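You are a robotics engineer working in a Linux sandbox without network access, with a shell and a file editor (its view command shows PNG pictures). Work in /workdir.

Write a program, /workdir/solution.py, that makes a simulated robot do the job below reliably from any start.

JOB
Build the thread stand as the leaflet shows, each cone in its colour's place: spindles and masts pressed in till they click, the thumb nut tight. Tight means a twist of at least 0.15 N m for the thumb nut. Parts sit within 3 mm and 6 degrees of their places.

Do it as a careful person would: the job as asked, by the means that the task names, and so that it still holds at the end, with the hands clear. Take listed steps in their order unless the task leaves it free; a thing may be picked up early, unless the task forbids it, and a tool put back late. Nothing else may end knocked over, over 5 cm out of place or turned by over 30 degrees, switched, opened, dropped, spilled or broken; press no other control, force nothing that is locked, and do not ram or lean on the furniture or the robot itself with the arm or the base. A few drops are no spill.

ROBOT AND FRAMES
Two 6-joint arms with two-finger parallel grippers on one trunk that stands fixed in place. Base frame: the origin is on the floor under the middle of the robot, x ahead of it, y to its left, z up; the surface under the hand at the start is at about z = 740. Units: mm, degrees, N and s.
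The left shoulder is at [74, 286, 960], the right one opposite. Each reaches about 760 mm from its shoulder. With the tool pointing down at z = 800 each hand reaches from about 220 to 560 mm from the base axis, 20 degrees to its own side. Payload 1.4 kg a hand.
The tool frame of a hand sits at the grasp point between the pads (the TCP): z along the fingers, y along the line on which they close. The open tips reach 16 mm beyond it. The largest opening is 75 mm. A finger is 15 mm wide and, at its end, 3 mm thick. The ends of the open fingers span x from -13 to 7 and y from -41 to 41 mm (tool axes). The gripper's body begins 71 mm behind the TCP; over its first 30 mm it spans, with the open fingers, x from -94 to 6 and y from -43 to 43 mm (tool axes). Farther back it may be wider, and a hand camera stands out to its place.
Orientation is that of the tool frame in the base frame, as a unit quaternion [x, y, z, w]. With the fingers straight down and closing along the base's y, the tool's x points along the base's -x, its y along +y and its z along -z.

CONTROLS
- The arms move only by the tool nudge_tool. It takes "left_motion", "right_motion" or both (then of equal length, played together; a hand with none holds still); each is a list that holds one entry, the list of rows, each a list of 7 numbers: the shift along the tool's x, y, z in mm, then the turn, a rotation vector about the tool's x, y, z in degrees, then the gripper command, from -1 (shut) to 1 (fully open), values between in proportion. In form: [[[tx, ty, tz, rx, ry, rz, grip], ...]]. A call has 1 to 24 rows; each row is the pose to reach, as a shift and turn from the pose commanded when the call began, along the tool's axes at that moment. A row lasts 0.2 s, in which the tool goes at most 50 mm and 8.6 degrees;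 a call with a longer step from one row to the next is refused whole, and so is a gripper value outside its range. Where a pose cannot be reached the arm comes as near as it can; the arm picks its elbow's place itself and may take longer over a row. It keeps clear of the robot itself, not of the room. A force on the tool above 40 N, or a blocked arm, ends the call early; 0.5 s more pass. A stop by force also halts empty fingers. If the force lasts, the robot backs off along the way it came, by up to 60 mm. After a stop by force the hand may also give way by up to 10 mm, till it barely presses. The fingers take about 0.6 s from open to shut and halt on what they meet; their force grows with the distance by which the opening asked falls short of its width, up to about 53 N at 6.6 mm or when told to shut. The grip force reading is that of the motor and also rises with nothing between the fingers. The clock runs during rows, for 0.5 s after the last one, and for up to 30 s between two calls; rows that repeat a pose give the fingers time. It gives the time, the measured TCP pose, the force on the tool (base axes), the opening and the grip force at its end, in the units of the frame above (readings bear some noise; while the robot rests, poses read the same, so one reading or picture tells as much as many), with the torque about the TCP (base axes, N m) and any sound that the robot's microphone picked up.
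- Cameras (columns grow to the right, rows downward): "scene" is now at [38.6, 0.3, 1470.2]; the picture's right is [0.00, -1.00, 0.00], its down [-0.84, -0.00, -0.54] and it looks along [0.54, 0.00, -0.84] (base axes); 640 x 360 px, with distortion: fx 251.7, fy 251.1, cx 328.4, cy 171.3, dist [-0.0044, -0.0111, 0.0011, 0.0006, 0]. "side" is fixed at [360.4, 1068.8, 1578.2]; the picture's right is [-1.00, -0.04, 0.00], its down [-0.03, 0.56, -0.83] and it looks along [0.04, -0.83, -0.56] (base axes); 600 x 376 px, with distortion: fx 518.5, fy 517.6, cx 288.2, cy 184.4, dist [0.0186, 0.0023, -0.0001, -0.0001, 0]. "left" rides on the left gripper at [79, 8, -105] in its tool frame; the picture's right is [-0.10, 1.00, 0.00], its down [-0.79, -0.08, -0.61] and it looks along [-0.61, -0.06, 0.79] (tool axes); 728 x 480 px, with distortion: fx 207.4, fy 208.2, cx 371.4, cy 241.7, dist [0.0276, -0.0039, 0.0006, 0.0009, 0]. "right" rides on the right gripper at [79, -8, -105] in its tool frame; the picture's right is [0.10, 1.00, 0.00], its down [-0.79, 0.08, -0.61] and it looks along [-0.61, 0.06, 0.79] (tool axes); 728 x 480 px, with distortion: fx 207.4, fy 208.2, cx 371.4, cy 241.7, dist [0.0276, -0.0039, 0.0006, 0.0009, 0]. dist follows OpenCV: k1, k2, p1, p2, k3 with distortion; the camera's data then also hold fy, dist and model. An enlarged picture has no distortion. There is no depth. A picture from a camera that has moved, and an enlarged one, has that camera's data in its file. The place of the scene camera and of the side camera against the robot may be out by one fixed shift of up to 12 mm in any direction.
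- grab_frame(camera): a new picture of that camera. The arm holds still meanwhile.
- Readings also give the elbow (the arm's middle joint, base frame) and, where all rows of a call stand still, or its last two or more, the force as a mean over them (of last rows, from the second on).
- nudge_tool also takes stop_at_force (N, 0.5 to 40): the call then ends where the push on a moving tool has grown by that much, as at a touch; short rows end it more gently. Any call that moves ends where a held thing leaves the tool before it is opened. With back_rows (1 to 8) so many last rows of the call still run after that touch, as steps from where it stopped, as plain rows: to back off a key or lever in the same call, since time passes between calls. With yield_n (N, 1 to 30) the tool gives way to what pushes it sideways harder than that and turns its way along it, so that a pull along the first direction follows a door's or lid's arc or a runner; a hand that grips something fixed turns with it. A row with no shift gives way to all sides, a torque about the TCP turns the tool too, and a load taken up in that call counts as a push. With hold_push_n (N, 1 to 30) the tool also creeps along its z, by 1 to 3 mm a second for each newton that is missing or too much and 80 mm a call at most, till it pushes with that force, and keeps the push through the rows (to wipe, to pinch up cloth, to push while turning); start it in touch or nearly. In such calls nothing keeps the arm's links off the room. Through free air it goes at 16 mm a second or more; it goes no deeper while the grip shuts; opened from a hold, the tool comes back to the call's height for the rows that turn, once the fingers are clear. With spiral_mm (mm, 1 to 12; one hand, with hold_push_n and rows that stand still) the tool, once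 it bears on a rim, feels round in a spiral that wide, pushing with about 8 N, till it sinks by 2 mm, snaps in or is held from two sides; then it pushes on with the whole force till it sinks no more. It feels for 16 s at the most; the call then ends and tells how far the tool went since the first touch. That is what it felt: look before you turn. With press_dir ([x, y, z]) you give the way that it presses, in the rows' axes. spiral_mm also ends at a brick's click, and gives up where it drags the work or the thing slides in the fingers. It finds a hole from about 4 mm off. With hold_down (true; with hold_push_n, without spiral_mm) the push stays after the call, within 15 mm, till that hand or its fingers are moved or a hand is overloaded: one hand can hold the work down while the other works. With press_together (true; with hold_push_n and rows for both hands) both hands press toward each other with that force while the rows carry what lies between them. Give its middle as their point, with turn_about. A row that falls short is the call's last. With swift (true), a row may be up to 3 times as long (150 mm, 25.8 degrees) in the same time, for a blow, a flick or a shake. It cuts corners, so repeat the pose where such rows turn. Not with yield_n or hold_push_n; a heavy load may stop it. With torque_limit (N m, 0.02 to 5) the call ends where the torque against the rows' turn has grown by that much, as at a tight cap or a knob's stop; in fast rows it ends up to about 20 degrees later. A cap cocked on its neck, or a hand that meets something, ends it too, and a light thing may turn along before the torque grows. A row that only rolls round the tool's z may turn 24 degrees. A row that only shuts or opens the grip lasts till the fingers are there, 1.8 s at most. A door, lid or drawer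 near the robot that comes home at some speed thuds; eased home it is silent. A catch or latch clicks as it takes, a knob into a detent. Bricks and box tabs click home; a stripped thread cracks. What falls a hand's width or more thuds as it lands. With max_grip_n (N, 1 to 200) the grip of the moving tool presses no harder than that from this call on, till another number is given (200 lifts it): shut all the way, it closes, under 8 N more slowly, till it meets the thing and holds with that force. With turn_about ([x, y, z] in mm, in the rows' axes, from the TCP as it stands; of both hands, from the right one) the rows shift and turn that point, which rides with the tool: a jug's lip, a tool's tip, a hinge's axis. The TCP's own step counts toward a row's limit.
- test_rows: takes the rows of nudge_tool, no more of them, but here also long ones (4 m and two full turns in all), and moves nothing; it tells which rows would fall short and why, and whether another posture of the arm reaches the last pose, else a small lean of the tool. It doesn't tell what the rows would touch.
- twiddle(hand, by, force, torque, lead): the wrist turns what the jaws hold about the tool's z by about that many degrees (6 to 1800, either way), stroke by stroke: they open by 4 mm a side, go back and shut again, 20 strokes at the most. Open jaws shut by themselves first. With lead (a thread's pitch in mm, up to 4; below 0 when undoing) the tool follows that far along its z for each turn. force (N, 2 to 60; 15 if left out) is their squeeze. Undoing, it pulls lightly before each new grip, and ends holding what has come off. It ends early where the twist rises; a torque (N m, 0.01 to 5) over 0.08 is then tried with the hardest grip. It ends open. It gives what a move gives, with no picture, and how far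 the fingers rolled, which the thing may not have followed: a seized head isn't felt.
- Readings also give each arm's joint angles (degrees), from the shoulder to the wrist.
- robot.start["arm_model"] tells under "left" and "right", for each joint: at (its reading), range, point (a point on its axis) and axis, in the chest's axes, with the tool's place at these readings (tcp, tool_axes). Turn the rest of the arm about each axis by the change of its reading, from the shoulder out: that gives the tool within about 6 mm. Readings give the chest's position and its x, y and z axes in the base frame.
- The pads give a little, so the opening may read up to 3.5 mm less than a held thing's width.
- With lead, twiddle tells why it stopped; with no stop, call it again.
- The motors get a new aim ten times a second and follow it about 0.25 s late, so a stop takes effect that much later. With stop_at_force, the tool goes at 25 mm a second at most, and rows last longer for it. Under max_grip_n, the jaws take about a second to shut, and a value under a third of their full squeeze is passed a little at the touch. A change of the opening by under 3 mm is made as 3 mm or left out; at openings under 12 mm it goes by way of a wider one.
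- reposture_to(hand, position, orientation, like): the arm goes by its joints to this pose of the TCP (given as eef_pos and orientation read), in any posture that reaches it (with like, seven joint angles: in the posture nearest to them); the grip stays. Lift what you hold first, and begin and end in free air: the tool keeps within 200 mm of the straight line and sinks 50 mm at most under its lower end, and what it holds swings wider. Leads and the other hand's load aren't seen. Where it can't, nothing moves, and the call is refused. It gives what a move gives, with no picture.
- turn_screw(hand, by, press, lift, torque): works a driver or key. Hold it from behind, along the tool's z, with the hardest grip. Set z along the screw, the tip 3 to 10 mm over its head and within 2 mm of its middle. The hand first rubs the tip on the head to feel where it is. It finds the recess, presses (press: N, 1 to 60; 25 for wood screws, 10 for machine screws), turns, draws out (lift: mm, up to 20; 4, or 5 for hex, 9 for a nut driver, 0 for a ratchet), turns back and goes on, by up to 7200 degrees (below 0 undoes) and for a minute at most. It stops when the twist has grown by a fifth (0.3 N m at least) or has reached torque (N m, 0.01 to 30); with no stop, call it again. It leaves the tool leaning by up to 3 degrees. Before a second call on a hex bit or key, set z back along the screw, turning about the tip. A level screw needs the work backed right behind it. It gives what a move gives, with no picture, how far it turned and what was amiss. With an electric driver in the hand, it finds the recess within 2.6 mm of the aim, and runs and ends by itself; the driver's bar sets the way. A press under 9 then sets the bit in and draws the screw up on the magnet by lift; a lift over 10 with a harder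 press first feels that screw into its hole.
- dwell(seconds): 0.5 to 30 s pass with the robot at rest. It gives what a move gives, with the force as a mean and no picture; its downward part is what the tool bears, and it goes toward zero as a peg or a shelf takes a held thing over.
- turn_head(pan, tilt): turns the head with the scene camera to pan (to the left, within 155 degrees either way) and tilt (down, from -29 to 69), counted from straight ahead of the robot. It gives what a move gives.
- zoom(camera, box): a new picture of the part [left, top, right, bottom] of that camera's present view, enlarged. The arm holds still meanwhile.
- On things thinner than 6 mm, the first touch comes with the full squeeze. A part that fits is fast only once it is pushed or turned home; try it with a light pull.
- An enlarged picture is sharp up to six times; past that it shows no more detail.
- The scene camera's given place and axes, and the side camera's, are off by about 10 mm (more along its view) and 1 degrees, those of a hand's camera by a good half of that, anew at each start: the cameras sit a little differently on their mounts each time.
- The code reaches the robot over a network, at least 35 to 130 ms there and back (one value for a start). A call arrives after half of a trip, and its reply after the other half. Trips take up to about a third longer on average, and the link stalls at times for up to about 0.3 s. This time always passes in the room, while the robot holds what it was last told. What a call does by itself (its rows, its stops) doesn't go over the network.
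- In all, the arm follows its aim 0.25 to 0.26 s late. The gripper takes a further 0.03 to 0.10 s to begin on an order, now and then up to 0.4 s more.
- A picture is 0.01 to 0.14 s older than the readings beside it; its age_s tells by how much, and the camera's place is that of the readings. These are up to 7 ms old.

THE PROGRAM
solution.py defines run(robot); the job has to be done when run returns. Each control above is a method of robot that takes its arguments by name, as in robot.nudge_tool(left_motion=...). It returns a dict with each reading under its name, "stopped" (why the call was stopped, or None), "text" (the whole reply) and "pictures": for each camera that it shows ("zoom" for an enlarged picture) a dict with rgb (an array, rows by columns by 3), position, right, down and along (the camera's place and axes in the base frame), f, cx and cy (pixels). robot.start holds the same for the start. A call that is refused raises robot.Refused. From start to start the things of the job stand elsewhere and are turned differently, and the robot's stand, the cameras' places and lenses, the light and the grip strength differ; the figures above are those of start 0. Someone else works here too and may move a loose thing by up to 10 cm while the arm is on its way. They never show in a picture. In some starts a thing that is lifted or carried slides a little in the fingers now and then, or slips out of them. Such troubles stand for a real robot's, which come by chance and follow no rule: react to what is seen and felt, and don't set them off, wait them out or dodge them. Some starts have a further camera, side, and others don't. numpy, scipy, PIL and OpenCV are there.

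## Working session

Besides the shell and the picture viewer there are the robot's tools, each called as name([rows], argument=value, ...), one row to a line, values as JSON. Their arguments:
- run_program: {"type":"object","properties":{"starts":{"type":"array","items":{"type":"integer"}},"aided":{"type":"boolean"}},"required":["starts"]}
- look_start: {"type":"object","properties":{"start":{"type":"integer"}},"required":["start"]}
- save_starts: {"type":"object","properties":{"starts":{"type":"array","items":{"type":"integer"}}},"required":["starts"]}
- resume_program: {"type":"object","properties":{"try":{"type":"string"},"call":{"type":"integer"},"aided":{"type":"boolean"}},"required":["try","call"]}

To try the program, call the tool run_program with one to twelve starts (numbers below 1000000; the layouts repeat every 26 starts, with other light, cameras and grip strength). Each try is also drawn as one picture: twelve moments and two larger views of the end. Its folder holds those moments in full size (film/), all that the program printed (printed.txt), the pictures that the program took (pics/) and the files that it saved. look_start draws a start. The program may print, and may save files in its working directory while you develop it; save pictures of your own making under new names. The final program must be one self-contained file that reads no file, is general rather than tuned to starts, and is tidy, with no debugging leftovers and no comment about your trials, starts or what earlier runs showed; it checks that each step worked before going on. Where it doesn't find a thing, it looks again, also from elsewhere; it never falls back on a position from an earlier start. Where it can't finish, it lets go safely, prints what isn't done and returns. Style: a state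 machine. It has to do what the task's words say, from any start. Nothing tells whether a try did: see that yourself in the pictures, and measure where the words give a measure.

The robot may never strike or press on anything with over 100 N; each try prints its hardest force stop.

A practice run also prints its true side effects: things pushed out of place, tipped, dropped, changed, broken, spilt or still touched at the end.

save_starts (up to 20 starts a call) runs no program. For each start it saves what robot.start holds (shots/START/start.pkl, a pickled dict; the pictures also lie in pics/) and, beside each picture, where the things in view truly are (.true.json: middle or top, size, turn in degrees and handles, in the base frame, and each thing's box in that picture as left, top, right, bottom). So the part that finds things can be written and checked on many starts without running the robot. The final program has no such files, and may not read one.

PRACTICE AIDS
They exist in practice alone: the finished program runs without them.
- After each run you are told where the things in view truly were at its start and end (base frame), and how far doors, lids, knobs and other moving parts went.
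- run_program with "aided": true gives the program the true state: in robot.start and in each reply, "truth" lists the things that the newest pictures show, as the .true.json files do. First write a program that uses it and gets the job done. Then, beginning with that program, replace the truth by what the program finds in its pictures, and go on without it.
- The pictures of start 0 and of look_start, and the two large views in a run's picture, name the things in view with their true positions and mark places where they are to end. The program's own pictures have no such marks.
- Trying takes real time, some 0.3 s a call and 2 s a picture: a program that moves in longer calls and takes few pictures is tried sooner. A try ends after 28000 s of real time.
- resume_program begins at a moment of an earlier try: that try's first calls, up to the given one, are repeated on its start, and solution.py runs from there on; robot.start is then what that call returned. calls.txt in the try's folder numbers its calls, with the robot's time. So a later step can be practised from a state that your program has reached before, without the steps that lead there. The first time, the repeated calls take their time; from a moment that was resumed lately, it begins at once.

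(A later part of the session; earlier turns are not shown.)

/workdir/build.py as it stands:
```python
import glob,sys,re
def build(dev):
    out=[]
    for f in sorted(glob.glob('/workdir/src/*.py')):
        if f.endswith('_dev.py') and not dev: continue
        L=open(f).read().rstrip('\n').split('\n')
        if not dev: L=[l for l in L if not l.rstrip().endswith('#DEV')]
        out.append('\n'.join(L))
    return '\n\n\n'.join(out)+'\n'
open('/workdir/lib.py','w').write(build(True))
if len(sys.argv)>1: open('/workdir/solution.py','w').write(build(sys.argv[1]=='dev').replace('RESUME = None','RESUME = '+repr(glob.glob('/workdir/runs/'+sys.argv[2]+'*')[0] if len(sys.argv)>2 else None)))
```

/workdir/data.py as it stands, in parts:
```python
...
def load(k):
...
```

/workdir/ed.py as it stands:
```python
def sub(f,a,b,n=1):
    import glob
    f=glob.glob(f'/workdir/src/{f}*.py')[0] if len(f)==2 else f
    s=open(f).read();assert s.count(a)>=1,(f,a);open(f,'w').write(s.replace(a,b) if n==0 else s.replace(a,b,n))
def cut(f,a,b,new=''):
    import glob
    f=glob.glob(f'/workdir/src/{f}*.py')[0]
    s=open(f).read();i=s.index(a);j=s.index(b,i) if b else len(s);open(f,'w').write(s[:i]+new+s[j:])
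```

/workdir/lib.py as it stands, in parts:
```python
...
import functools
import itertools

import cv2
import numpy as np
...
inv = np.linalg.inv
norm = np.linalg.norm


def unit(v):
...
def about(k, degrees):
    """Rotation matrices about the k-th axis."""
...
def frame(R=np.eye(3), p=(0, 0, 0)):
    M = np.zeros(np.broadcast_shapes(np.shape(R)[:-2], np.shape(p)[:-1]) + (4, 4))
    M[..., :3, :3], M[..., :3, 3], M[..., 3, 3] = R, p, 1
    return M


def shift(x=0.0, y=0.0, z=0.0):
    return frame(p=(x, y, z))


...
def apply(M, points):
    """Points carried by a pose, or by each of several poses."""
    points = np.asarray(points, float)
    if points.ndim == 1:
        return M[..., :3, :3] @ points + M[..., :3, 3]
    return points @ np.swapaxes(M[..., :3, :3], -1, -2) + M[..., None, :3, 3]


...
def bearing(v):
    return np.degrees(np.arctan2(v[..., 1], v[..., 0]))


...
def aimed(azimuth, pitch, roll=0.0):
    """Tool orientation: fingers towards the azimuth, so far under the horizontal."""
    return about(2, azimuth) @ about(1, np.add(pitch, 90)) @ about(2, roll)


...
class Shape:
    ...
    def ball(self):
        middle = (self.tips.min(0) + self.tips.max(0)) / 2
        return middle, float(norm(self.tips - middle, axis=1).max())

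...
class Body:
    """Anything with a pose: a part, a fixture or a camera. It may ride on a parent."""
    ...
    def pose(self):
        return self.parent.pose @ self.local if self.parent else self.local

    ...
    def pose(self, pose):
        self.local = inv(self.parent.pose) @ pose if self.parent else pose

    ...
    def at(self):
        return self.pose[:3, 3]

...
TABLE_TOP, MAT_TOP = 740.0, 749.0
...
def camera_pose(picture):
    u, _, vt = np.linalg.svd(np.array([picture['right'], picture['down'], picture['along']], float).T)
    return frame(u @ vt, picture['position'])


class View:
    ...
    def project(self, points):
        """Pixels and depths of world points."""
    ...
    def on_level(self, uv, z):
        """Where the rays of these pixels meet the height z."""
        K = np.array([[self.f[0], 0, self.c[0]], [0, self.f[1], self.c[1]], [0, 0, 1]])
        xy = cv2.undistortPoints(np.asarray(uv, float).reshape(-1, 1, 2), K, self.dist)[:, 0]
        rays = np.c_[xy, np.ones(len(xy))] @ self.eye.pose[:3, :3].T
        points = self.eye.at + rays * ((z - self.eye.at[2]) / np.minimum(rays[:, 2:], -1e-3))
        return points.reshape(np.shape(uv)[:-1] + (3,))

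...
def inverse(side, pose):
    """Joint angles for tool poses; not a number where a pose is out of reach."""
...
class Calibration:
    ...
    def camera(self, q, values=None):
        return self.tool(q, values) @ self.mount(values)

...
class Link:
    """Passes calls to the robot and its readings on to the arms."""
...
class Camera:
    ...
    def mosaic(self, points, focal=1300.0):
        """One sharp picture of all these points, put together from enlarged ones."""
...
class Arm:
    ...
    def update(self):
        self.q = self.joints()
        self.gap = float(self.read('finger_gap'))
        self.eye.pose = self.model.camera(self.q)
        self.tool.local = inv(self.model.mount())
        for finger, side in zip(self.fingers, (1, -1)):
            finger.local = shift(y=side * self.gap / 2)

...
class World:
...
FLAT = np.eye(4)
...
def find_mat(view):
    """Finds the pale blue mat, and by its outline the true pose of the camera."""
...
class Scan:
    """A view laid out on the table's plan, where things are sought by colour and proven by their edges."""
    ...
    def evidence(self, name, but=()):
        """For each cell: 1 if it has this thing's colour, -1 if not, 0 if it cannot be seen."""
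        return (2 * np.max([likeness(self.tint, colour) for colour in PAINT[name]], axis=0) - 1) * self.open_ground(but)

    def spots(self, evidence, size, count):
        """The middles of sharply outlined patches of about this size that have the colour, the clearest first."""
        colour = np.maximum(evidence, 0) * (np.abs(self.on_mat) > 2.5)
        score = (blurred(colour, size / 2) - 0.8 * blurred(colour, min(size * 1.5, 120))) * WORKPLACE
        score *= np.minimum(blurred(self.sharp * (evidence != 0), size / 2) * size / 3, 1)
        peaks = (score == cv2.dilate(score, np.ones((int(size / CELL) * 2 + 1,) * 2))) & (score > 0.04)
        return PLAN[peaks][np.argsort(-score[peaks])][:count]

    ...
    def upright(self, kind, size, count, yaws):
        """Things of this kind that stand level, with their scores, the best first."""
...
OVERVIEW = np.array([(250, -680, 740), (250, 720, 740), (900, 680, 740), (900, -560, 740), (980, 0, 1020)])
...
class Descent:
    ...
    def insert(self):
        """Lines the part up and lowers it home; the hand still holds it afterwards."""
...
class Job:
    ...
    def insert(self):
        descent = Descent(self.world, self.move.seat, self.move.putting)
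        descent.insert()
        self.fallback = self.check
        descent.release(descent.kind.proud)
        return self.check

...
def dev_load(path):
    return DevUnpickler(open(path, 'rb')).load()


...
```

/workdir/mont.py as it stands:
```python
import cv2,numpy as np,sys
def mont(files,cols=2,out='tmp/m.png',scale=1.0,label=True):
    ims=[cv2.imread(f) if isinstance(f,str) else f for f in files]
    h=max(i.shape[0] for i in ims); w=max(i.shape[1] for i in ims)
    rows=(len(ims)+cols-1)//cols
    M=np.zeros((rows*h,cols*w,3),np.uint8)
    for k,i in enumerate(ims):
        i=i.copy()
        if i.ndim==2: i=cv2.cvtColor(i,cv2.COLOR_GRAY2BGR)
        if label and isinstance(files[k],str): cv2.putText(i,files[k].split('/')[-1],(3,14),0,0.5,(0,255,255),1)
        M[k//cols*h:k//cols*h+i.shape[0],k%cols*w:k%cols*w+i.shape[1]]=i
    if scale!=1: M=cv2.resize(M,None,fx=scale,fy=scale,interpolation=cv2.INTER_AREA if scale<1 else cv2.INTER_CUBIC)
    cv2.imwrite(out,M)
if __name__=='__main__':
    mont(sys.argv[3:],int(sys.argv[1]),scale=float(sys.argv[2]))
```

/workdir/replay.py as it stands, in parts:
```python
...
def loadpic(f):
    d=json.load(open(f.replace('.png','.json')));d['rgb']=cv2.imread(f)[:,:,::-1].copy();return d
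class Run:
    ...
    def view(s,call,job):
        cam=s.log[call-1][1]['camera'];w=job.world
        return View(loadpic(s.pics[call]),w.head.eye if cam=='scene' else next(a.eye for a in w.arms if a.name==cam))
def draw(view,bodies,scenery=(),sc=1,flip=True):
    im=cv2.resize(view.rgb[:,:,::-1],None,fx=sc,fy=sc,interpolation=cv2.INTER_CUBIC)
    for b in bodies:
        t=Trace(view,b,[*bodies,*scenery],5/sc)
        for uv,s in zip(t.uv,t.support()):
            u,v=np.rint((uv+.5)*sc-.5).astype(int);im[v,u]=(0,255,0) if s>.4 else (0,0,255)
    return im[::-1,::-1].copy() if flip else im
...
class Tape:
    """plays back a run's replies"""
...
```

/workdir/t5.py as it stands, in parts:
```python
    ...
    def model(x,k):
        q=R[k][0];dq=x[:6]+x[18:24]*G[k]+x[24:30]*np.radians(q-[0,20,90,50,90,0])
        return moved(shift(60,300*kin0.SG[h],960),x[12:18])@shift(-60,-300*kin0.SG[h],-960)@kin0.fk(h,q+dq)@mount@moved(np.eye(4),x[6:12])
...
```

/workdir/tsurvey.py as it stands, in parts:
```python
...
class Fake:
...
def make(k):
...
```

View /workdir/tmp/m.png

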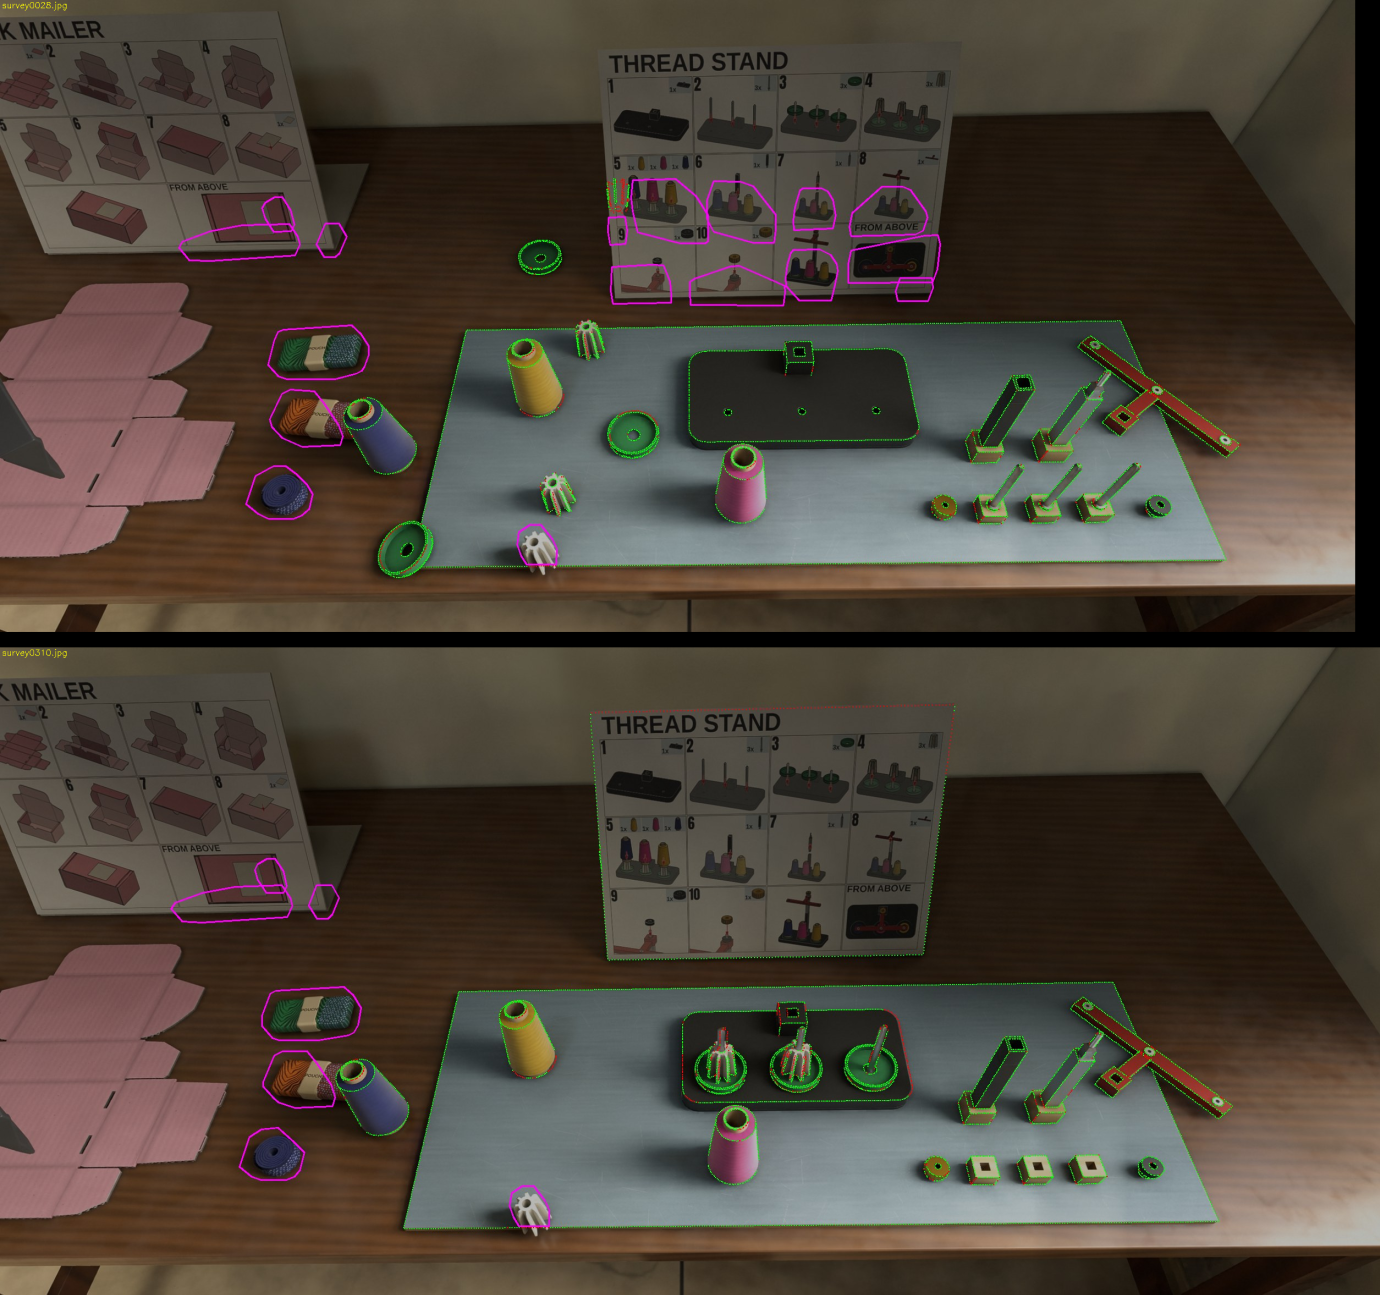

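```bash
cd /workdir; cat src/57_survey.py
```

```text
# ---------------------------------------------------------------- searching pictures for things

# A colour is a line in (red less green, blue less green, lightness), counted from the mat's tone, and its width.
COLOURS = {
    'green': ((-0.25, -0.3, -0.4), (-0.58, -0.46, -0.4), (0.12, 0.12, 0.8)),
    'navy': ((0.08, 0.17, -0.3), (0.0, 0.48, -0.3), (0.08, 0.08, 0.8)),
    'pink': ((0.3, 0.18, 0.2), (0.9, 0.46, -0.1), (0.11, 0.09, 0.8)),
    'yellow': ((0.1, -0.42, 0.2), (0.28, -0.95, -0.2), (0.1, 0.1, 0.8)),
    'brass': ((0.22, -0.55, -0.8), (0.34, -0.95, -0.3), (0.11, 0.13, 0.8)),
    'glare': ((0.07, -0.1, 0.5), (0.12, -0.6, 0.3), (0.06, 0.06, 0.12)),
    'red': ((0.75, -0.1, -0.4), (1.15, -0.2, -0.4), (0.14, 0.12, 0.8)),
    'wood': ((0.15, -0.22, 0.3), (0.25, -0.33, -0.3), (0.05, 0.06, 0.4)),
    'white': ((0.12, -0.11, -0.35), (0.1, -0.08, 0.5), (0.04, 0.05, 0.2)),
    'grey': ((0.09, -0.05, -0.7), (0.11, -0.08, 0.3), (0.035, 0.045, 0.3)),
    'slate': ((0.09, -0.02, -0.9), (0.1, -0.02, -0.1), (0.035, 0.04, 0.3)),
    'black': ((0.08, -0.04, -1.2), (0.12, -0.09, -0.6), (0.05, 0.06, 0.2)),
}
PAINT = {'base': ['black'], 'leaflet': ['white'], 'spindle block': ['wood'], 'mast block': ['wood'],
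         'spindle': ['grey'], 'dish': ['green'], 'holder': ['white'], 'navy cone': ['navy'], 'pink cone': ['pink'],
         'yellow cone': ['yellow'], 'black mast': ['black'], 'silver mast': ['grey'], 'guide': ['red'],
         'collar': ['slate'], 'nut': ['brass', 'glare']}
BLOCKS = {'spindle': ('spindle block', 3.8), 'black mast': ('mast block', 3.0), 'silver mast': ('mast block', 3.0)}
CELL = 2.0
PLAN = np.dstack(np.meshgrid(np.arange(270, 1300, CELL), np.arange(-760, 860, CELL), [MAT_TOP], indexing='ij'))
WORKPLACE = (np.abs(PLAN[..., 0] - 605) < 315) & (np.abs(PLAN[..., 1]) < 740)
EYE_DOUBT = spread(14, 1.5)
PEG_HEIGHT, CLUTTER_HEIGHT = 8.0, 25.0


def blurred(image, mm):
    return cv2.GaussianBlur(np.float32(image), (0, 0), mm / CELL)


def likeness(tint, colour):
    """From 0 to 1: how near each tint is to the colour."""
    a, b, width = np.float32(COLOURS[colour])
    way, off = (b - a) / width, (tint - a) / width
    off -= np.clip(off @ way / (way @ way), 0, 1)[..., None] * way
    return np.exp(-((off ** 2).sum(-1) / 3) ** 2)


def find_mat(view):
    """Finds the pale blue mat, and by its outline the true pose of the camera."""
    blue = view.tone[..., 2] - view.tone[..., 0]
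    mask = cv2.morphologyEx(np.uint8(blue > np.percentile(blue, 93) - 0.2), cv2.MORPH_OPEN, np.ones((9, 9)))
    plan = view.sample(np.float32(mask), view.project(PLAN[::4, ::4])[0]) * view.covers(PLAN[::4, ::4])
    offsets = np.dstack(np.meshgrid(*[np.arange(-60, 61) * 4 * CELL] * 2, indexing='ij'))
    found = []
    for turn in range(-30, 31, 2):
        beyond = (np.abs(offsets @ about(2, turn)[:2, :2]) - MAT_HALF).max(2)
        match = cv2.filter2D(plan, -1, np.float32(2 * (beyond < 0) - (beyond < 30)), borderType=cv2.BORDER_CONSTANT)
        found.append((match.max(), shift(*PLAN[::4, ::4].reshape(-1, 3)[match.argmax()]) @ spin(turn)))
    mat = Body('mat', max(found, key=lambda entry: entry[0])[1])
    sketch = copy.copy(view)
    sketch.tone = cv2.GaussianBlur(np.float32(np.dstack([mask] * 3)), (0, 0), 0.8)
    fit = Fit([(sketch, mat)], {view.eye: EYE_DOUBT, mat: spread((15, 15, 0), (0, 0, 1.5))})
    fit.search().refine((12, 8, 5, 3, 2)).pairs = [(view, mat)]
    if fit.refine((2, 1.5, 1)).support()[0] < 0.55:
        raise Setback('the mat was not found')
    return mat


class Scan:
    """A view laid out on the table's plan, where things are sought by colour and proven by their edges."""

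    def __init__(self, world, view):
        self.world, self.view = world, view
        self.tone = view.sample(view.tone, view.project(PLAN)[0])
        self.seen = view.covers(PLAN)
        self.on_mat = world.off_mat(PLAN)[0]
        bare = self.open_ground() & (self.on_mat < -8)
        if bare.sum() < 300:
            raise Setback('too little of the mat is in view')
        mixing = np.float32([[1, 0, 1 / 3], [-1, -1, 1 / 3], [0, 1, 1 / 3]])
        self.tint = (self.tone - np.median(self.tone[bare], axis=0)) @ mixing
        self.sharp = (norm(np.dstack(np.gradient(self.tone, axis=(0, 1))), axis=2) > 0.13) & (np.abs(self.on_mat) > 4)

    def cast(self, points):
        """The cells (column, row) of the plan before which these points appear."""
        eye = self.view.eye.at
        ground = eye + (points - eye) * (eye[2] - MAT_TOP) / np.maximum(eye[2] - points[..., 2:], 20)
        return ((ground - PLAN[0, 0]) / CELL)[..., 1::-1]

    def draw(self, canvas, shape, pose, corner=(0, 0)):
        for corners in shape.corners:
            cells = np.clip(self.cast(apply(pose, corners)) - corner, -3000, 3000)
            cv2.fillConvexPoly(canvas, cv2.convexHull(np.int32(cells * 16)), 1, shift=4)
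        return canvas

    def open_ground(self, but=()):
        """The cells that are in view and that nothing known hides."""
        known = np.zeros(self.seen.shape, np.uint8)
        for body in self.world.scenery(self.view.eye):
            if body.kind != 'mat' and body not in but and self.view.faces(body):
                self.draw(known, body.shape, body.pose)
        return self.seen & (cv2.dilate(known, np.ones((3, 3))) == 0)

    def evidence(self, name, but=()):
        """For each cell: 1 if it has this thing's colour, -1 if not, 0 if it cannot be seen."""
        return (2 * np.max([likeness(self.tint, colour) for colour in PAINT[name]], axis=0) - 1) * self.open_ground(but)

    def spots(self, evidence, size, count):
        """The middles of sharply outlined patches of about this size that have the colour, the clearest first."""
        colour = np.maximum(evidence, 0) * (np.abs(self.on_mat) > 2.5)
        score = (blurred(colour, size / 2) - 0.8 * blurred(colour, min(size * 1.5, 120))) * WORKPLACE
        score *= np.minimum(blurred(self.sharp * (evidence != 0), size / 2) * size / 3, 1)
        peaks = (score == cv2.dilate(score, np.ones((int(size / CELL) * 2 + 1,) * 2))) & (score > 0.04)
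        return PLAN[peaks][np.argsort(-score[peaks])][:count]

    def placed(self, shape, R, spot):
        """The pose, turned by R and resting on the ground, in which the shape's middle appears before the spot."""
        ray = spot - self.view.eye.at
        height = (MAT_TOP + TABLE_TOP) / 2 + R[2] @ shape.ball[0] - (shape.tips @ R[2]).min()
        for _ in range(2):
            middle = spot + ray * (height - spot[2]) / ray[2]
            pose = self.world.grounded(shape, frame(R, middle - R @ shape.ball[0]))
            height = apply(pose, shape.ball[0])[2]
        return moved(pose, (spot + ray * (height - spot[2]) / ray[2] - middle) * (1, 1, 0))

    def match(self, evidence, shape, pose, play):
        """How well the shape's silhouette fits the evidence at best within so many millimetres, and the shift to there."""
        cells = self.cast(apply(pose, shape.tips))
        low, high, play = np.int32(cells.min(0)) - 4, np.int32(cells.max(0)) + 6, int(play / CELL)
        if (high - low).max() > 600:
            return -1.0, np.zeros(3)
        inner = self.draw(np.zeros((high - low)[::-1], np.uint8), shape, pose, low)
        band = cv2.dilate(inner, np.ones((7, 7))) - inner
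        kernel = np.float32(inner / max(inner.sum(), 1) - 0.5 * band / max(band.sum(), 1))
        around = cv2.warpAffine(evidence, np.c_[np.eye(2), play - low], tuple(int(n) for n in high - low + 2 * play))
        _, best, _, cell = cv2.minMaxLoc(cv2.matchTemplate(around, kernel, cv2.TM_CCORR))
        return best / 1.5, np.array([cell[1] - play, cell[0] - play, 0]) * CELL

    def guesses(self, evidence, shape, turns, spot):
        """Poses near the spot, one for each of the orientations, with their fit to the evidence."""
        found = []
        for R in turns:
            fit, way = self.match(evidence, shape, self.placed(shape, R, spot), 0.7 * shape.ball[1])
            found.append((fit, self.placed(shape, R, spot + way)))
        return found

    def turns(self, part, spot):
        """The orientations in which the part may rest at the spot; at the mat's edge it may lean."""
        kind, radius = KINDS[part.kind], part.shape.ball[1]
        turns = [about(2, yaw) @ rest[:3, :3] for rest in kind.rests
                 for yaw in ([0] if kind.round and abs(rest[2, 2]) > 0.9 else range(0, 360, 12 if radius > 20 else 20))]
        beyond, outward = self.world.off_mat(spot)
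        if abs(beyond) < radius + 15:
            lean = np.cross(EZ, outward) * np.degrees(np.arctan2(6.5, radius))
            turns += [rotation(lean * k) @ R for R in turns if abs(R[2, 2]) > 0.9 for k in (1, 1.8)]
        return turns

    def prove(self, body, evidence, guesses, doubt, tries):
        """Gives the body the guessed pose that explains the most edges, made exact by them; tells how sure that is."""
        guesses = sorted(guesses, key=lambda guess: -guess[0] - 0.08 * (guess[1][2, 2] > 0.5))
        found = [(0.0, 0.0, body.pose)]
        for fit, body.pose in guesses[:tries]:
            if fit > max(0.2, guesses[0][0] - 0.15) and self.world.gauge([self.view], body, doubt(body), 0.35):
                edges = Trace(self.view, body, self.world.scenery(self.view.eye), 2.0).support(1.2)
                fit = self.match(evidence, body.shape, body.pose, CELL)[0]
                if fit > 0.2 and len(edges) > 40:
                    worth = (edges - 0.35).sum() * (fit + 0.5) * (0.8 if body.axis[2] < -0.5 else 1)
                    found.append((worth, edges.mean() + 0.4 * fit, body.pose))
        _, score, body.pose = max(found, key=lambda entry: entry[0])
        return score

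    def doubt(self, part):
        """How far a resting part may be from a guess."""
        if abs(self.world.off_mat(part.middle)[0]) > part.shape.ball[1] + 5:
            return spread((2.5, 2.5, 0.3), (0.7, 0.7, 5))
        ray = np.r_[unit(part.middle - self.view.eye.at), 0, 0, 0]
        return spread((2.5, 2.5, 1), (4, 4, 5)) + np.outer(ray, ray) * 4

    def parts(self, name, count, but=()):
        """Up to so many loose parts of this name that are not known yet, the surest first."""
        evidence, found = self.evidence(name, but), []
        size = np.sort(np.ptp(Part(name, FLAT).shape.tips, axis=0))[1] * 0.6 + 2
        phantoms = [p for p in self.world.phantoms if p.name == name and self.view.eye is self.world.head.eye]
        for spot in self.spots(evidence, min(size, 30), count + 7):
            if sum(score > 0.95 for score, _ in found) >= count:
                break
            part = Part(name, FLAT)
            guesses = self.guesses(evidence, part.shape, self.turns(part, spot), spot)
            score = self.prove(part, evidence, guesses, self.doubt, 26 if size < 25 else 6)
            score -= 0.3 * sum(norm(p.middle - part.middle) < 15 for p in phantoms)
            say('spot', name, spot, round(max(g[0] for g in guesses), 2), round(score, 2), part.at, angle(part.axis, EZ).round())  #DEV
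            part.score = score  #DEV
            twins = [entry for entry in found if norm(part.middle - entry[1].middle) < size]
            if score > max([0.65] + [twin[0] for twin in twins]):
                found = [entry for entry in found if entry not in twins] + [(score, part)]
        return [part for _, part in sorted(found, key=lambda entry: -entry[0])[:count]]

    def upright(self, kind, size, count, yaws):
        """Things of this kind that stand level, with their scores, the best first."""
        evidence, found = self.evidence(kind), []
        if kind != 'leaflet':
            evidence[self.on_mat > 12] = -1
        for spot in self.spots(evidence, size, count):
            body = Body(kind, FLAT)
            guesses = self.guesses(evidence, body.shape, about(2, yaws), spot)
            score = self.prove(body, evidence, guesses, lambda _: spread((3, 3, 0), (0, 0, 4)), 6)
            say('spot', kind, spot, round(max(g[0] for g in guesses), 2), round(score, 2), body.at, bearing(body.pose[:3, 0]).round())  #DEV
            if score:
                found.append((score, body))
        return sorted(found, key=lambda entry: -entry[0])

    def find_stock(self):
        """Adds the missing spindles and masts that stand in blocks, and these blocks."""
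        world, found = self.world, []
        for kind in dict.fromkeys(stand for name, (stand, _) in BLOCKS.items() if world.missing(name)):
            blocks = [block for _, block in self.upright(kind, 16, 9, np.arange(-45, 45, 15))]
            for block in blocks + [b for b in world.fixtures if b.kind == kind]:
                for name in [name for name, (stand, _) in BLOCKS.items() if stand == kind]:
                    stand = Body(kind, block.pose)
                    part = Part(name, shift(z=BLOCKS[name][1]), KINDS[name].lead, stand)
                    fit = Fit([(self.view, stand), (self.view, part)], {stand: spread((2, 2, 0), (0, 0, 3))},
                              lambda _: [stand, part]).search().refine()
                    part.attach(None)
                    found.append((min(fit.support(part)[0], fit.support(stand)[0] + 0.1), stand, part))
        for score, stand, part in sorted(found, key=lambda entry: -entry[0]):
            if score > 0.5 and world.missing(part.name) and all(norm(p.at - part.at) > 25 for p in world.parts):
                say('stocked', part.name, round(score, 2), stand.at, bearing(stand.pose[:3, 0]).round())  #DEV
                world.fixtures = [b for b in world.fixtures if norm(b.at - stand.at) > 25] + [stand]
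                world.parts.append(part)

    def find_parts(self, names):
        """Adds those of these parts that are missing and in view."""
        world = self.world
        for name in names:
            if world.missing(name):
                world.parts += self.parts(name, world.missing(name))
            if world.missing(name) and PAINT[name] != PAINT['base']:
                world.parts += self.parts(name, world.missing(name), but=[world.base])
        for collar in world.loose('collar'):
            self.seat_on_peg(collar)

    def seat_on_peg(self, collar):
        """The collar is kept on a peg, which it hides from above."""
        pegs = [b for b in self.world.fixtures if b.kind == 'peg']
        ray = collar.at - self.view.eye.at
        raised = moved(collar.pose, ray * (MAT_TOP + PEG_HEIGHT - collar.at[2]) / ray[2])
        if collar.axis[2] > 0.9 and (not pegs or norm(raised[:2, 3] - pegs[0].at[:2]) < 4):
            collar.pose = raised
            if not pegs:
                self.world.fixtures.append(Body('peg', shift(*raised[:2, 3], MAT_TOP)))

    def find_base(self):
        world = self.world
        base = world.base or Body('base', FLAT)
        before = base.pose
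        if not world.base or not world.gauge([self.view], base, BASE_PUSHED, 0.6):
            base.pose = shift(z=-1000)
            found = [body.pose for score, body in self.upright('base', 70, 3, np.arange(0, 360, 10)) if score > 0.7]
            base.pose = found[0] if found else before
            if not found:
                raise Setback('the base was not found')
        if norm(change(before, base.pose)) < 2:
            base.pose = before
        else:
            world.base, world.base_play = base, BASE_PUSHED

    def shows(self, part, least):
        """Whether the part is about where it is thought to be, or cannot be seen from here."""
        probe = len(Trace(self.view, part, self.world.scenery(self.view.eye)).uv)
        before = part.local
        support = self.world.gauge([self.view], part, spread((1.5, 1.5, 1.5), 1.5), least)
        if part.seat or norm(change(before, part.local)[:3]) < 3:
            part.local = before
        return probe < 20 or support > 0

    def review(self):
        """Forgets the parts that are no longer where they were."""
        world = self.world
        uppermost = {tuple(p.seat.local[:2, 3]): p for p in sorted(world.fitted(), key=lambda p: p.seat.step)}
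        gone = [p for p in world.loose() if not self.shows(p, 0.5)]
        gone += [p for p in uppermost.values() if not KINDS[p.kind].snaps and not self.shows(p, 0.35)]
        say('gone', [p.name for p in gone])  #DEV
        world.parts = [p for p in world.parts if p not in gone]

    def clutter(self):
        """Low solids round whatever else shows edges on the workplace."""
        on_table = apply(inv(self.world.mat.pose), PLAN)[..., 0] > -MAT_HALF[0]
        ground = cv2.erode(np.uint8(self.open_ground() & WORKPLACE & on_table), np.ones((5, 5)))
        mask = cv2.morphologyEx(ground * self.sharp, cv2.MORPH_CLOSE, np.ones((7, 7)))
        mask = cv2.morphologyEx(mask, cv2.MORPH_OPEN, np.ones((7, 7)))
        found = []
        for outline in cv2.findContours(mask, cv2.RETR_EXTERNAL, cv2.CHAIN_APPROX_SIMPLE)[0]:
            if cv2.contourArea(outline) * CELL ** 2 > 500:
                cells = cv2.approxPolyDP(cv2.convexHull(outline), 1.0, True)[:, 0]
                ring = PLAN[cells[:, 1], cells[:, 0], :2]
                solid = Shape().solid(np.vstack([level(ring, z) for z in (TABLE_TOP, TABLE_TOP + CLUTTER_HEIGHT)]))
                found.append(Body('clutter', FLAT, shape=solid))
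        return found
```

```bash
cd /workdir; cat data.py; cat tsurvey.py | head -40; cat >> replay.py <<'E'
def first_view(r):
    """world (bare) and mosaic of the first survey"""
    c,n,f=r.cks[0];j=dev_load(f)[0];w=j.world
    k=next(i for i,l in enumerate(r.log) if l[0]=='zoom')
    k0=next(i for i,l in enumerate(r.log) if l[0]=='grab_frame')
    pic=loadpic(r.pics[k0+1]);tape=Tape(r,k);w.link.robot=tape;w.link.reading=r.log[k0-1][2]
    for a in w.arms: a.update()
    fitted=w.head.eye.pose;w.head.eye.pose=camera_pose(pic)
    v=w.head.mosaic(OVERVIEW);w.head.eye.pose=fitted
    return w,v
E
python3 - <<'E'
from replay import *
for d in sorted(glob.glob('runs/02[67]_*')):
    r=Run(d[5:]);w,v=first_view(r)
    if not w.leaflet:
        w.leaflet=dev_load(r.cks[-1][2])[0].world.leaflet
    L=w.leaflet;w.leaflet=None
    s=Scan(w,v);m=s.draw(np.zeros(s.seen.shape,np.uint8),L.shape,L.pose)>0
    ring=(cv2.dilate(np.uint8(m),np.ones((21,21)))>0)&~m&s.seen&(s.on_mat>5);m&=s.seen
    print(d,L.at.round(),(L.at-w.mat.at).round(),'leaf',np.percentile(s.tint[m],[25,50,90],axis=0).T.round(2).tolist(),'ring',np.percentile(s.tint[ring],[10,50,90],axis=0).T.round(2).tolist())
E
```

```text
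import pickle,glob,numpy as np,cv2
from lib import *
def load(k):
    f=sorted(glob.glob(f'/workdir/runs/0[2-9]*_start{k}/survey.pkl'))[-1]
    d=pickle.load(open(f,'rb'))
    if 'all' not in d:
        st,R=pickle.load(open(f.replace('survey','rec'),'rb'));T={}
        for c,a,r in R:
            for t in r.get('truth') or []: T[(t['name'],tuple(t.get('centre',t.get('top'))))]=t
        d['all']=list(T.values());pickle.dump(d,open(f,'wb'))
    v=View(dict(rgb=d['rgb'],f=d['f'][0],cx=d['c'][0]+.5,cy=d['c'][1]+.5),Body('lens',d['pose']))
    return v,d['all']
from data import *
import lib,time,sys,os
DEV['draw']=False
class Fake:
    class Refused(Exception): pass
    def __init__(s,start): s.start=pickle.load(open(f'shots/{start}/start.pkl','rb'))
def make(k):
    v,T=load(k);w=World(Link(Fake(k)))
    for a in w.arms:
        a.q=inverse(a.side, frame(aimed(40 * a.side, 65), (270, 500 * a.side, 1030)));a.eye.pose=a.model.camera(a.q)
    w.head=type('H',(),dict(eye=v.eye));w.mat=find_mat(v);DEV['calls']=k;survey(w,v);os.rename(f'survey{k:04d}.jpg',f'tmp/s{k}.jpg')
    b=next(t['centre'] for t in T if t['name']=='black mast');G=w.base.pose@inv(shift(b[0]+45.4,b[1]+200,749))
    for a in w.arms:
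        root=frame(p=ROOT*(1,a.side,1));a.model.values[:6]=change(root,G@root);a.eye.pose=a.model.camera(a.q)
    return w
def dry(w):
    seats=[Seat(k,n,p,w.base) for k,st in enumerate(LEAFLET) for n,p in st]
    way=base_shift(w)
    if way is not None:
        r=Site(w,w.base,w.base.pose).best();print('  draw',way,r and desc(r));w.base.pose=moved(w.base.pose,way)
    for seat in seats:
      for it in range(4):
        t=time.process_time();m=plan(w,w.loose(seat.name),seat)
        if not m: m=plan_clearing(w,w.loose(seat.name));print('  NOPLAN',seat.name,[p.at for p in w.loose(seat.name)],m and m.part.name)
        if not m: break
        t=time.process_time()-t
        if t>4 or m.price>16 or not m.seat: print(f'  {m.part.name} {m.part.at.round()} {t:.1f}s ${m.price:.1f}',desc(m.taking),'|',desc(m.putting),'' if m.seat else m.target.pose[:3,3].round())
        m.part.pose=m.target.pose;m.part.sunk=0;m.part.onward=m.onward
        if m.seat: m.part.attach(w.base);m.part.seat=seat;break
if __name__=='__main__':
    if os.path.exists('say.txt'): os.remove('say.txt')
    for k in sys.argv[1:]:
        t=time.time();w=make(int(k));print('==',k,w.base.at,[n for n in SEARCH_ORDER if w.missing(n)],len(w.clutter),round(time.time()-t,1));dry(w)
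runs/026_start0 [730. -85. 740.] [231.  22.  -9.] leaf [[0.14, 0.14, 0.15], [-0.11, -0.11, -0.08], [-0.14, 0.09, 0.21]] ring [[0.16, 0.3, 0.36], [-0.29, -0.26, -0.19], [-1.01, -0.72, 0.16]]
runs/026_start28 [708.  80. 740.] [183.  32.  -9.] leaf [[0.11, 0.12, 0.3], [-0.11, -0.1, -0.08], [-0.21, 0.28, 0.34]] ring [[0.14, 0.31, 0.35], [-0.33, -0.27, -0.18], [-0.7, -0.55, 0.15]]
runs/027_start53 [765. -22. 740.] [250.  -4.  -9.] leaf [[0.12, 0.13, 0.15], [-0.13, -0.13, -0.1], [-0.42, -0.21, -0.09]] ring [[0.15, 0.29, 0.33], [-0.29, -0.26, -0.2], [-1.05, -0.86, -0.08]]
runs/027_start56 [ 713. -104.  740.] [242. -55.  -9.] leaf [[0.14, 0.14, 0.15], [-0.1, -0.1, -0.07], [0.08, 0.29, 0.36]] ring [[0.17, 0.33, 0.36], [-0.31, -0.26, -0.2], [-0.73, -0.48, 0.19]]
runs/027_start57 [698. -77. 749.] [210.  41.   0.] leaf [[0.11, 0.12, 0.14], [-0.11, -0.11, -0.07], [-0.53, -0.26, 0.02]] ring [[0.13, 0.26, 0.34], [-0.27, -0.22, -0.16], [-1.21, -0.86, -0.34]]
runs/027_start62 [725. -25. 740.] [189.  18.  -9.] leaf [[0.14, 0.14, 0.33], [-0.13, -0.12, -0.1], [-0.47, 0.04, 0.13]] ring [[0.17, 0.31, 0.37], [-0.3, -0.27, -0.21], [-0.9, -0.65, -0.05]]
runs/027_start64 [ 729. -136.  740.] [235. -83.  -9.] leaf [[0.13, 0.14, 0.14], [-0.12, -0.11, -0.09], [-0.12, 0.1, 0.21]] ring [[0.16, 0.3, 0.34], [-0.29, -0.25, -0.21], [-0.89, -0.69, 0.04]]
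runs/027_start65 [701. -93. 740.] [216.  22.  -9.] leaf [[0.11, 0.12, 0.13], [-0.1, -0.09, -0.06], [-0.47, -0.31, -0.16]] ring [[0.13, 0.26, 0.32], [-0.25, -0.21, -0.16], [-1.07, -0.95, -0.32]]
```

```bash
cd /workdir; python3 - <<'E'
from ed import *
sub('57',"""    'grey': (""","""    'paper': ((0.12, -0.1, -0.6), (0.13, -0.11, 0.4), (0.045, 0.05, 0.25)),
    'grey': (""")
sub('57',"'leaflet': ['white']","'leaflet': ['paper']")
E
python3 build.py dev; python3 - <<'E'
from replay import *
import data
def go(tag,w,v,T=None):
    w.leaflet=None
    s=Scan(w,v);F=s.upright('leaflet',120,2,np.arange(-40,41,4))
    print(tag,[(round(sc,2),b.at.round(),round(bearing(b.pose[:3,0]))) for sc,b in F],T)
for d in sorted(glob.glob('runs/02[67]_*')):
    r=Run(d[5:]);w,v=first_view(r);w.parts=[];go(d,w,v)
import tsurvey
for k in range(26,38):
    w=tsurvey.make(k);v,T=data.load(k);v.eye=w.head.eye;w.parts=[]
    b=next(t['centre'] for t in T if t['name']=='black mast');G=w.base.pose@inv(shift(b[0]+45.4,b[1]+200,749))
    go(k,w,v,[(apply(G,t['centre']).round(),t['size'],t['yaw']) for t in T if 'leaf' in t['name'] and t['centre'][1]<300])
E
```

```text
runs/026_start0 [(np.float32(0.94), array([730., -85., 740.]), -4), (np.float32(0.94), array([730., -85., 740.]), -4)] None
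runs/026_start28 [(np.float32(0.7), array([708.,  80., 740.]), -1), (np.float32(0.68), array([708.,  59., 740.]), -1)] None
runs/027_start53 [(np.float32(0.63), array([763., -30., 740.]), -13), (np.float32(0.61), array([703., -37., 740.]), -13)] None
runs/027_start56 [(np.float32(0.99), array([ 713., -104.,  740.]), -6), (np.float32(0.67), array([ 708., -106.,  740.]), -5)] None
runs/027_start57 [(np.float32(0.9), array([709., -75., 740.]), 10), (np.float32(0.81), array([698., -77., 749.]), 10)] None
runs/027_start62 [(np.float32(0.72), array([723., -24., 740.]), -2)] None
runs/027_start64 [(np.float32(0.98), array([ 729., -136.,  740.]), -2), (np.float32(0.74), array([ 725., -138.,  740.]), -1)] None
runs/027_start65 [(np.float32(0.87), array([701., -93., 740.]), 1), (np.float32(0.87), array([701., -93., 740.]), 1)] None
26 [(np.float32(1.06), array([700., -71., 740.]), -4), (np.float32(1.06), array([700., -71., 740.]), -4)] []
27 [(np.float32(1.2), array([785.,  11., 740.]), -12), (np.float32(1.2), array([785.,  11., 740.]), -12)] []
28 [(np.float32(0.84), array([756.,  73., 740.]), 0), (np.float32(0.59), array([715.,  79., 740.]), -1)] []
29 [(np.float32(1.09), array([728., -81., 740.]), -2)] []
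30 [(np.float32(1.24), array([ 725., -110.,  740.]), -5), (np.float32(1.24), array([ 725., -110.,  740.]), -5)] []
31 [(np.float32(1.16), array([724., -54., 740.]), 11), (np.float32(1.16), array([724., -54., 740.]), 11)] []
32 [(np.float32(1.07), array([700., -57., 740.]), 10), (np.float32(1.07), array([700., -57., 740.]), 10)] []
33 [(np.float32(1.17), array([771.,  59., 740.]), 4)] []
34 [(np.float32(1.18), array([707., -46., 740.]), -9), (np.float32(1.18), array([707., -46., 740.]), -9)] []
35 [(np.float32(1.01), array([691., -68., 740.]), 6), (np.float32(1.01), array([691., -68., 740.]), 6)] []
36 [] []
37 [(np.float32(1.24), array([727., -86., 740.]), -5), (np.float32(1.24), array([727., -85., 740.]), -5)] []
```

```bash
cd /workdir; cat > tmp/e3.py <<'E'
import sys;sys.path.insert(0,'/workdir')
from replay import *
import data,tsurvey
def cases(sel=None):
    for d in sorted(glob.glob('runs/02[67]_*')):
        if sel and d[5:] not in sel: continue
        r=Run(d[5:]);w,v=first_view(r);w.parts=[];w.leaflet=None;w.clutter=[];w.fixtures=[];yield d[5:],w,v
    for k in range(26,38):
        if sel and k not in sel: continue
        v,T=data.load(k);w=World(Link(tsurvey.Fake(k)))
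        for a in w.arms:
            a.q=inverse(a.side, frame(aimed(40 * a.side, 65), (270, 500 * a.side, 1030)));a.eye.pose=a.model.camera(a.q)
        w.head=type('H',(),dict(eye=v.eye));w.mat=find_mat(v);yield k,w,v
if __name__=='__main__':
    ims=[]
    for k,w,v in cases(['026_start28','027_start53','027_start62',36]):
        s=Scan(w,v);e=s.evidence('leaflet');F=s.upright('leaflet',120,2,np.arange(-40,41,4))
        ims.append(cv2.resize(np.uint8(np.dstack([e*127+128]*3))[::-1,::-1].copy(),None,fx=.8,fy=.8))
        im=draw(v,[b for _,b in F],flip=False);im=cv2.dilate(im,np.ones((3,3)));ims.append(cv2.resize(im[:700,500:2200],None,fx=.45,fy=.45,interpolation=cv2.INTER_AREA))
    mont(ims,2,scale=0.9)
E
python3 tmp/e3.py
```

```text
(no output)
```

View /workdir/tmp/m.png

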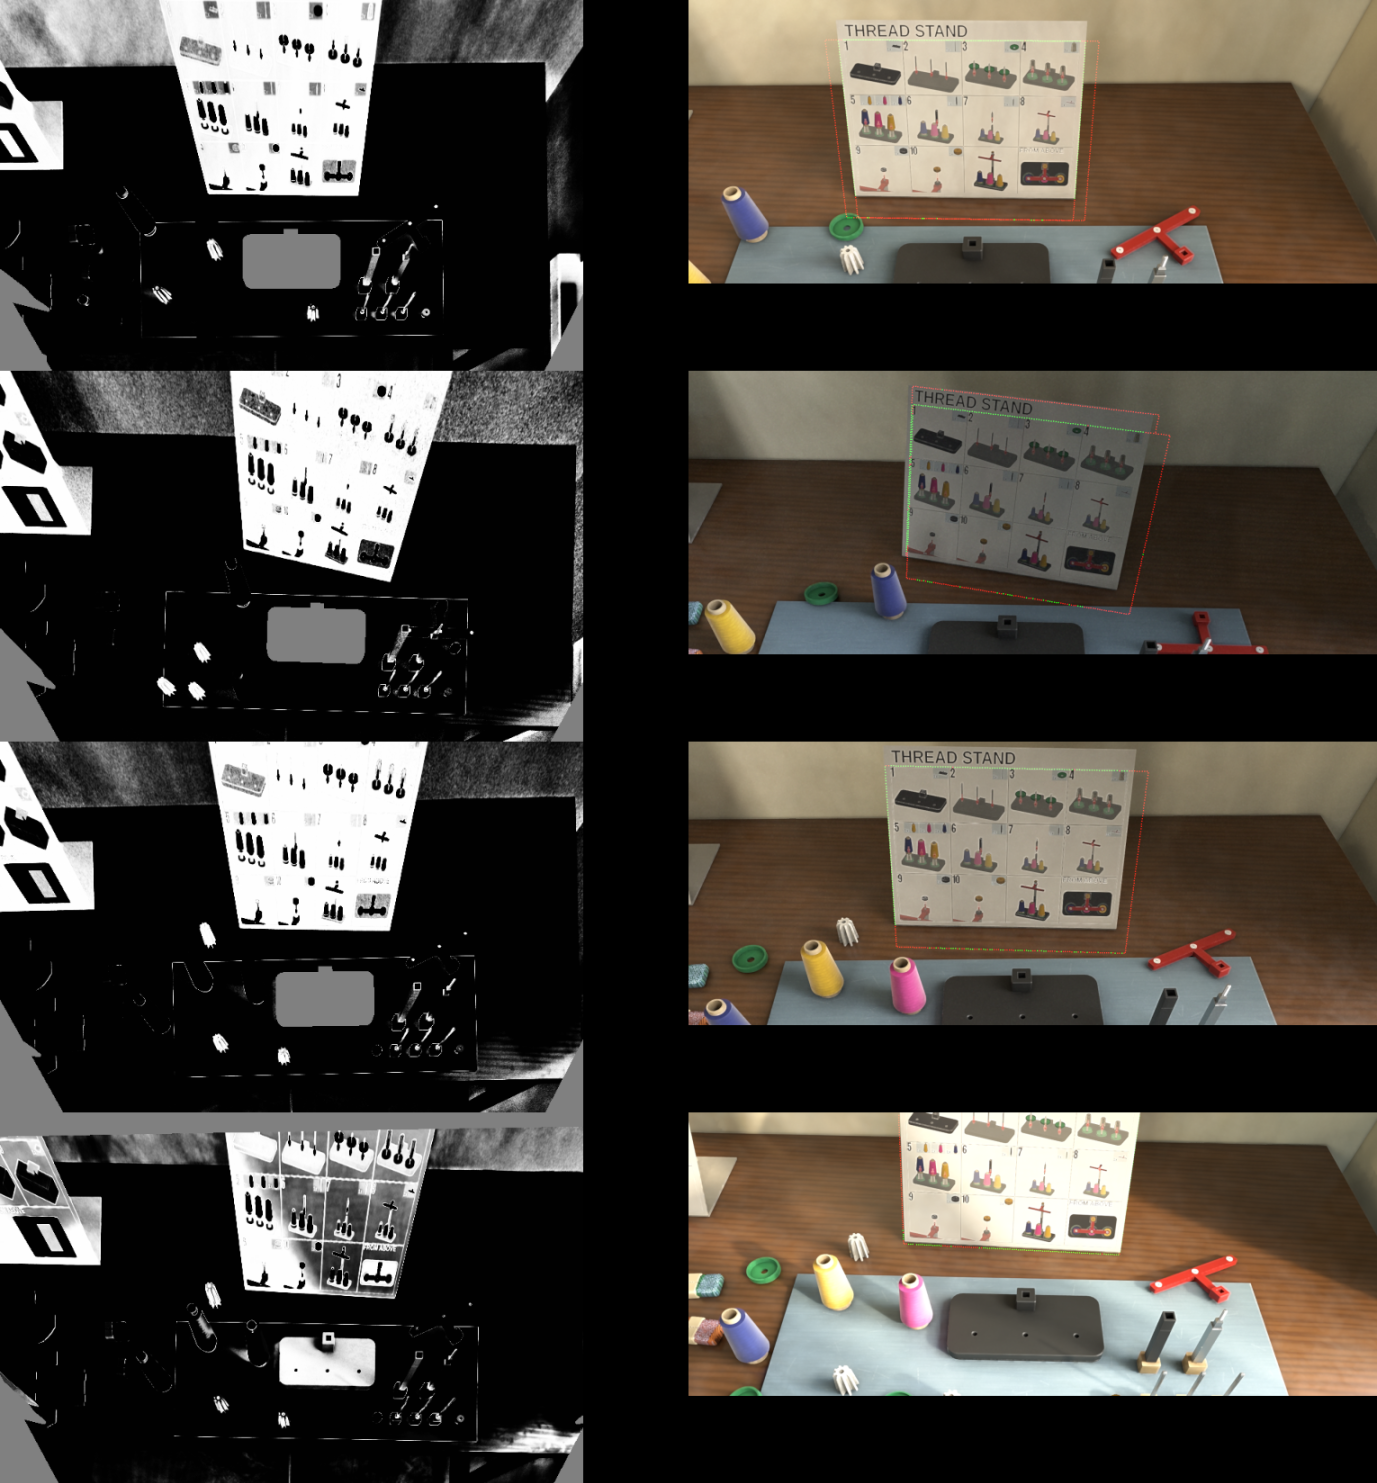

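```bash
cd /workdir; python3 - <<'E'
from ed import *
sub('57',"'paper': ((0.12, -0.1, -0.6), (0.13, -0.11, 0.4), (0.045, 0.05, 0.25))","'paper': ((0.12, -0.1, -0.6), (0.09, -0.08, 0.6), (0.07, 0.07, 0.3))")
sub('57',"""        if kind != 'leaflet':
            evidence[self.on_mat > 12] = -1
        for spot in self.spots(evidence, size, count):
            body = Body(kind, FLAT)
            guesses = self.guesses(evidence, body.shape, about(2, yaws), spot)
""","""        evidence[self.on_mat < 4 if kind == 'leaflet' else self.on_mat > 12] = -1
        for spot in self.spots(evidence, size, count):
            body = Body(kind, FLAT)
            for _ in range(4 if kind == 'leaflet' else 1):
                guesses = self.guesses(evidence, body.shape, about(2, yaws), spot)
                spot = self.view.on_level(self.view.project(apply(max(guesses, key=first)[1], body.shape.ball[0]))[0], MAT_TOP)
""")
sub('10',"norm = np.linalg.norm\n","norm = np.linalg.norm\nfirst = operator.itemgetter(0)\n")
sub('00',"import itertools\n","import itertools\nimport operator\n")
E
grep -n "first" src/*.py | grep -v "self.first" | head -20
```

```text
src/10_math.py:6:first = operator.itemgetter(0)
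src/30_vision.py:157:        """Tries many poses of the first movers round the present ones and takes the best."""
src/45_robot.py:178:        for first in range(0, len(orders), 24):
src/45_robot.py:179:            rows = orders[first:first + 24]
src/50_world.py:187:        """Postures from which the arm's camera sees the points, the best first; if asked, from across a direction."""
src/55_plan.py:174:    """The ways and sites that take a part from the first site to the second; None if there are none."""
src/57_survey.py:104:        """The middles of sharply outlined patches of about this size that have the colour, the clearest first."""
src/57_survey.py:175:        """Up to so many loose parts of this name that are not known yet, the surest first."""
src/57_survey.py:194:        """Things of this kind that stand level, with their scores, the best first."""
src/57_survey.py:201:                spot = self.view.on_level(self.view.project(apply(max(guesses, key=first)[1], body.shape.ball[0]))[0], MAT_TOP)
src/70_machine.py:31:        """The empty places of the first step that is not complete."""
src/70_machine.py:99:        """No wanted part can be gripped: a neighbour has to go first, or the part must come nearer."""
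```

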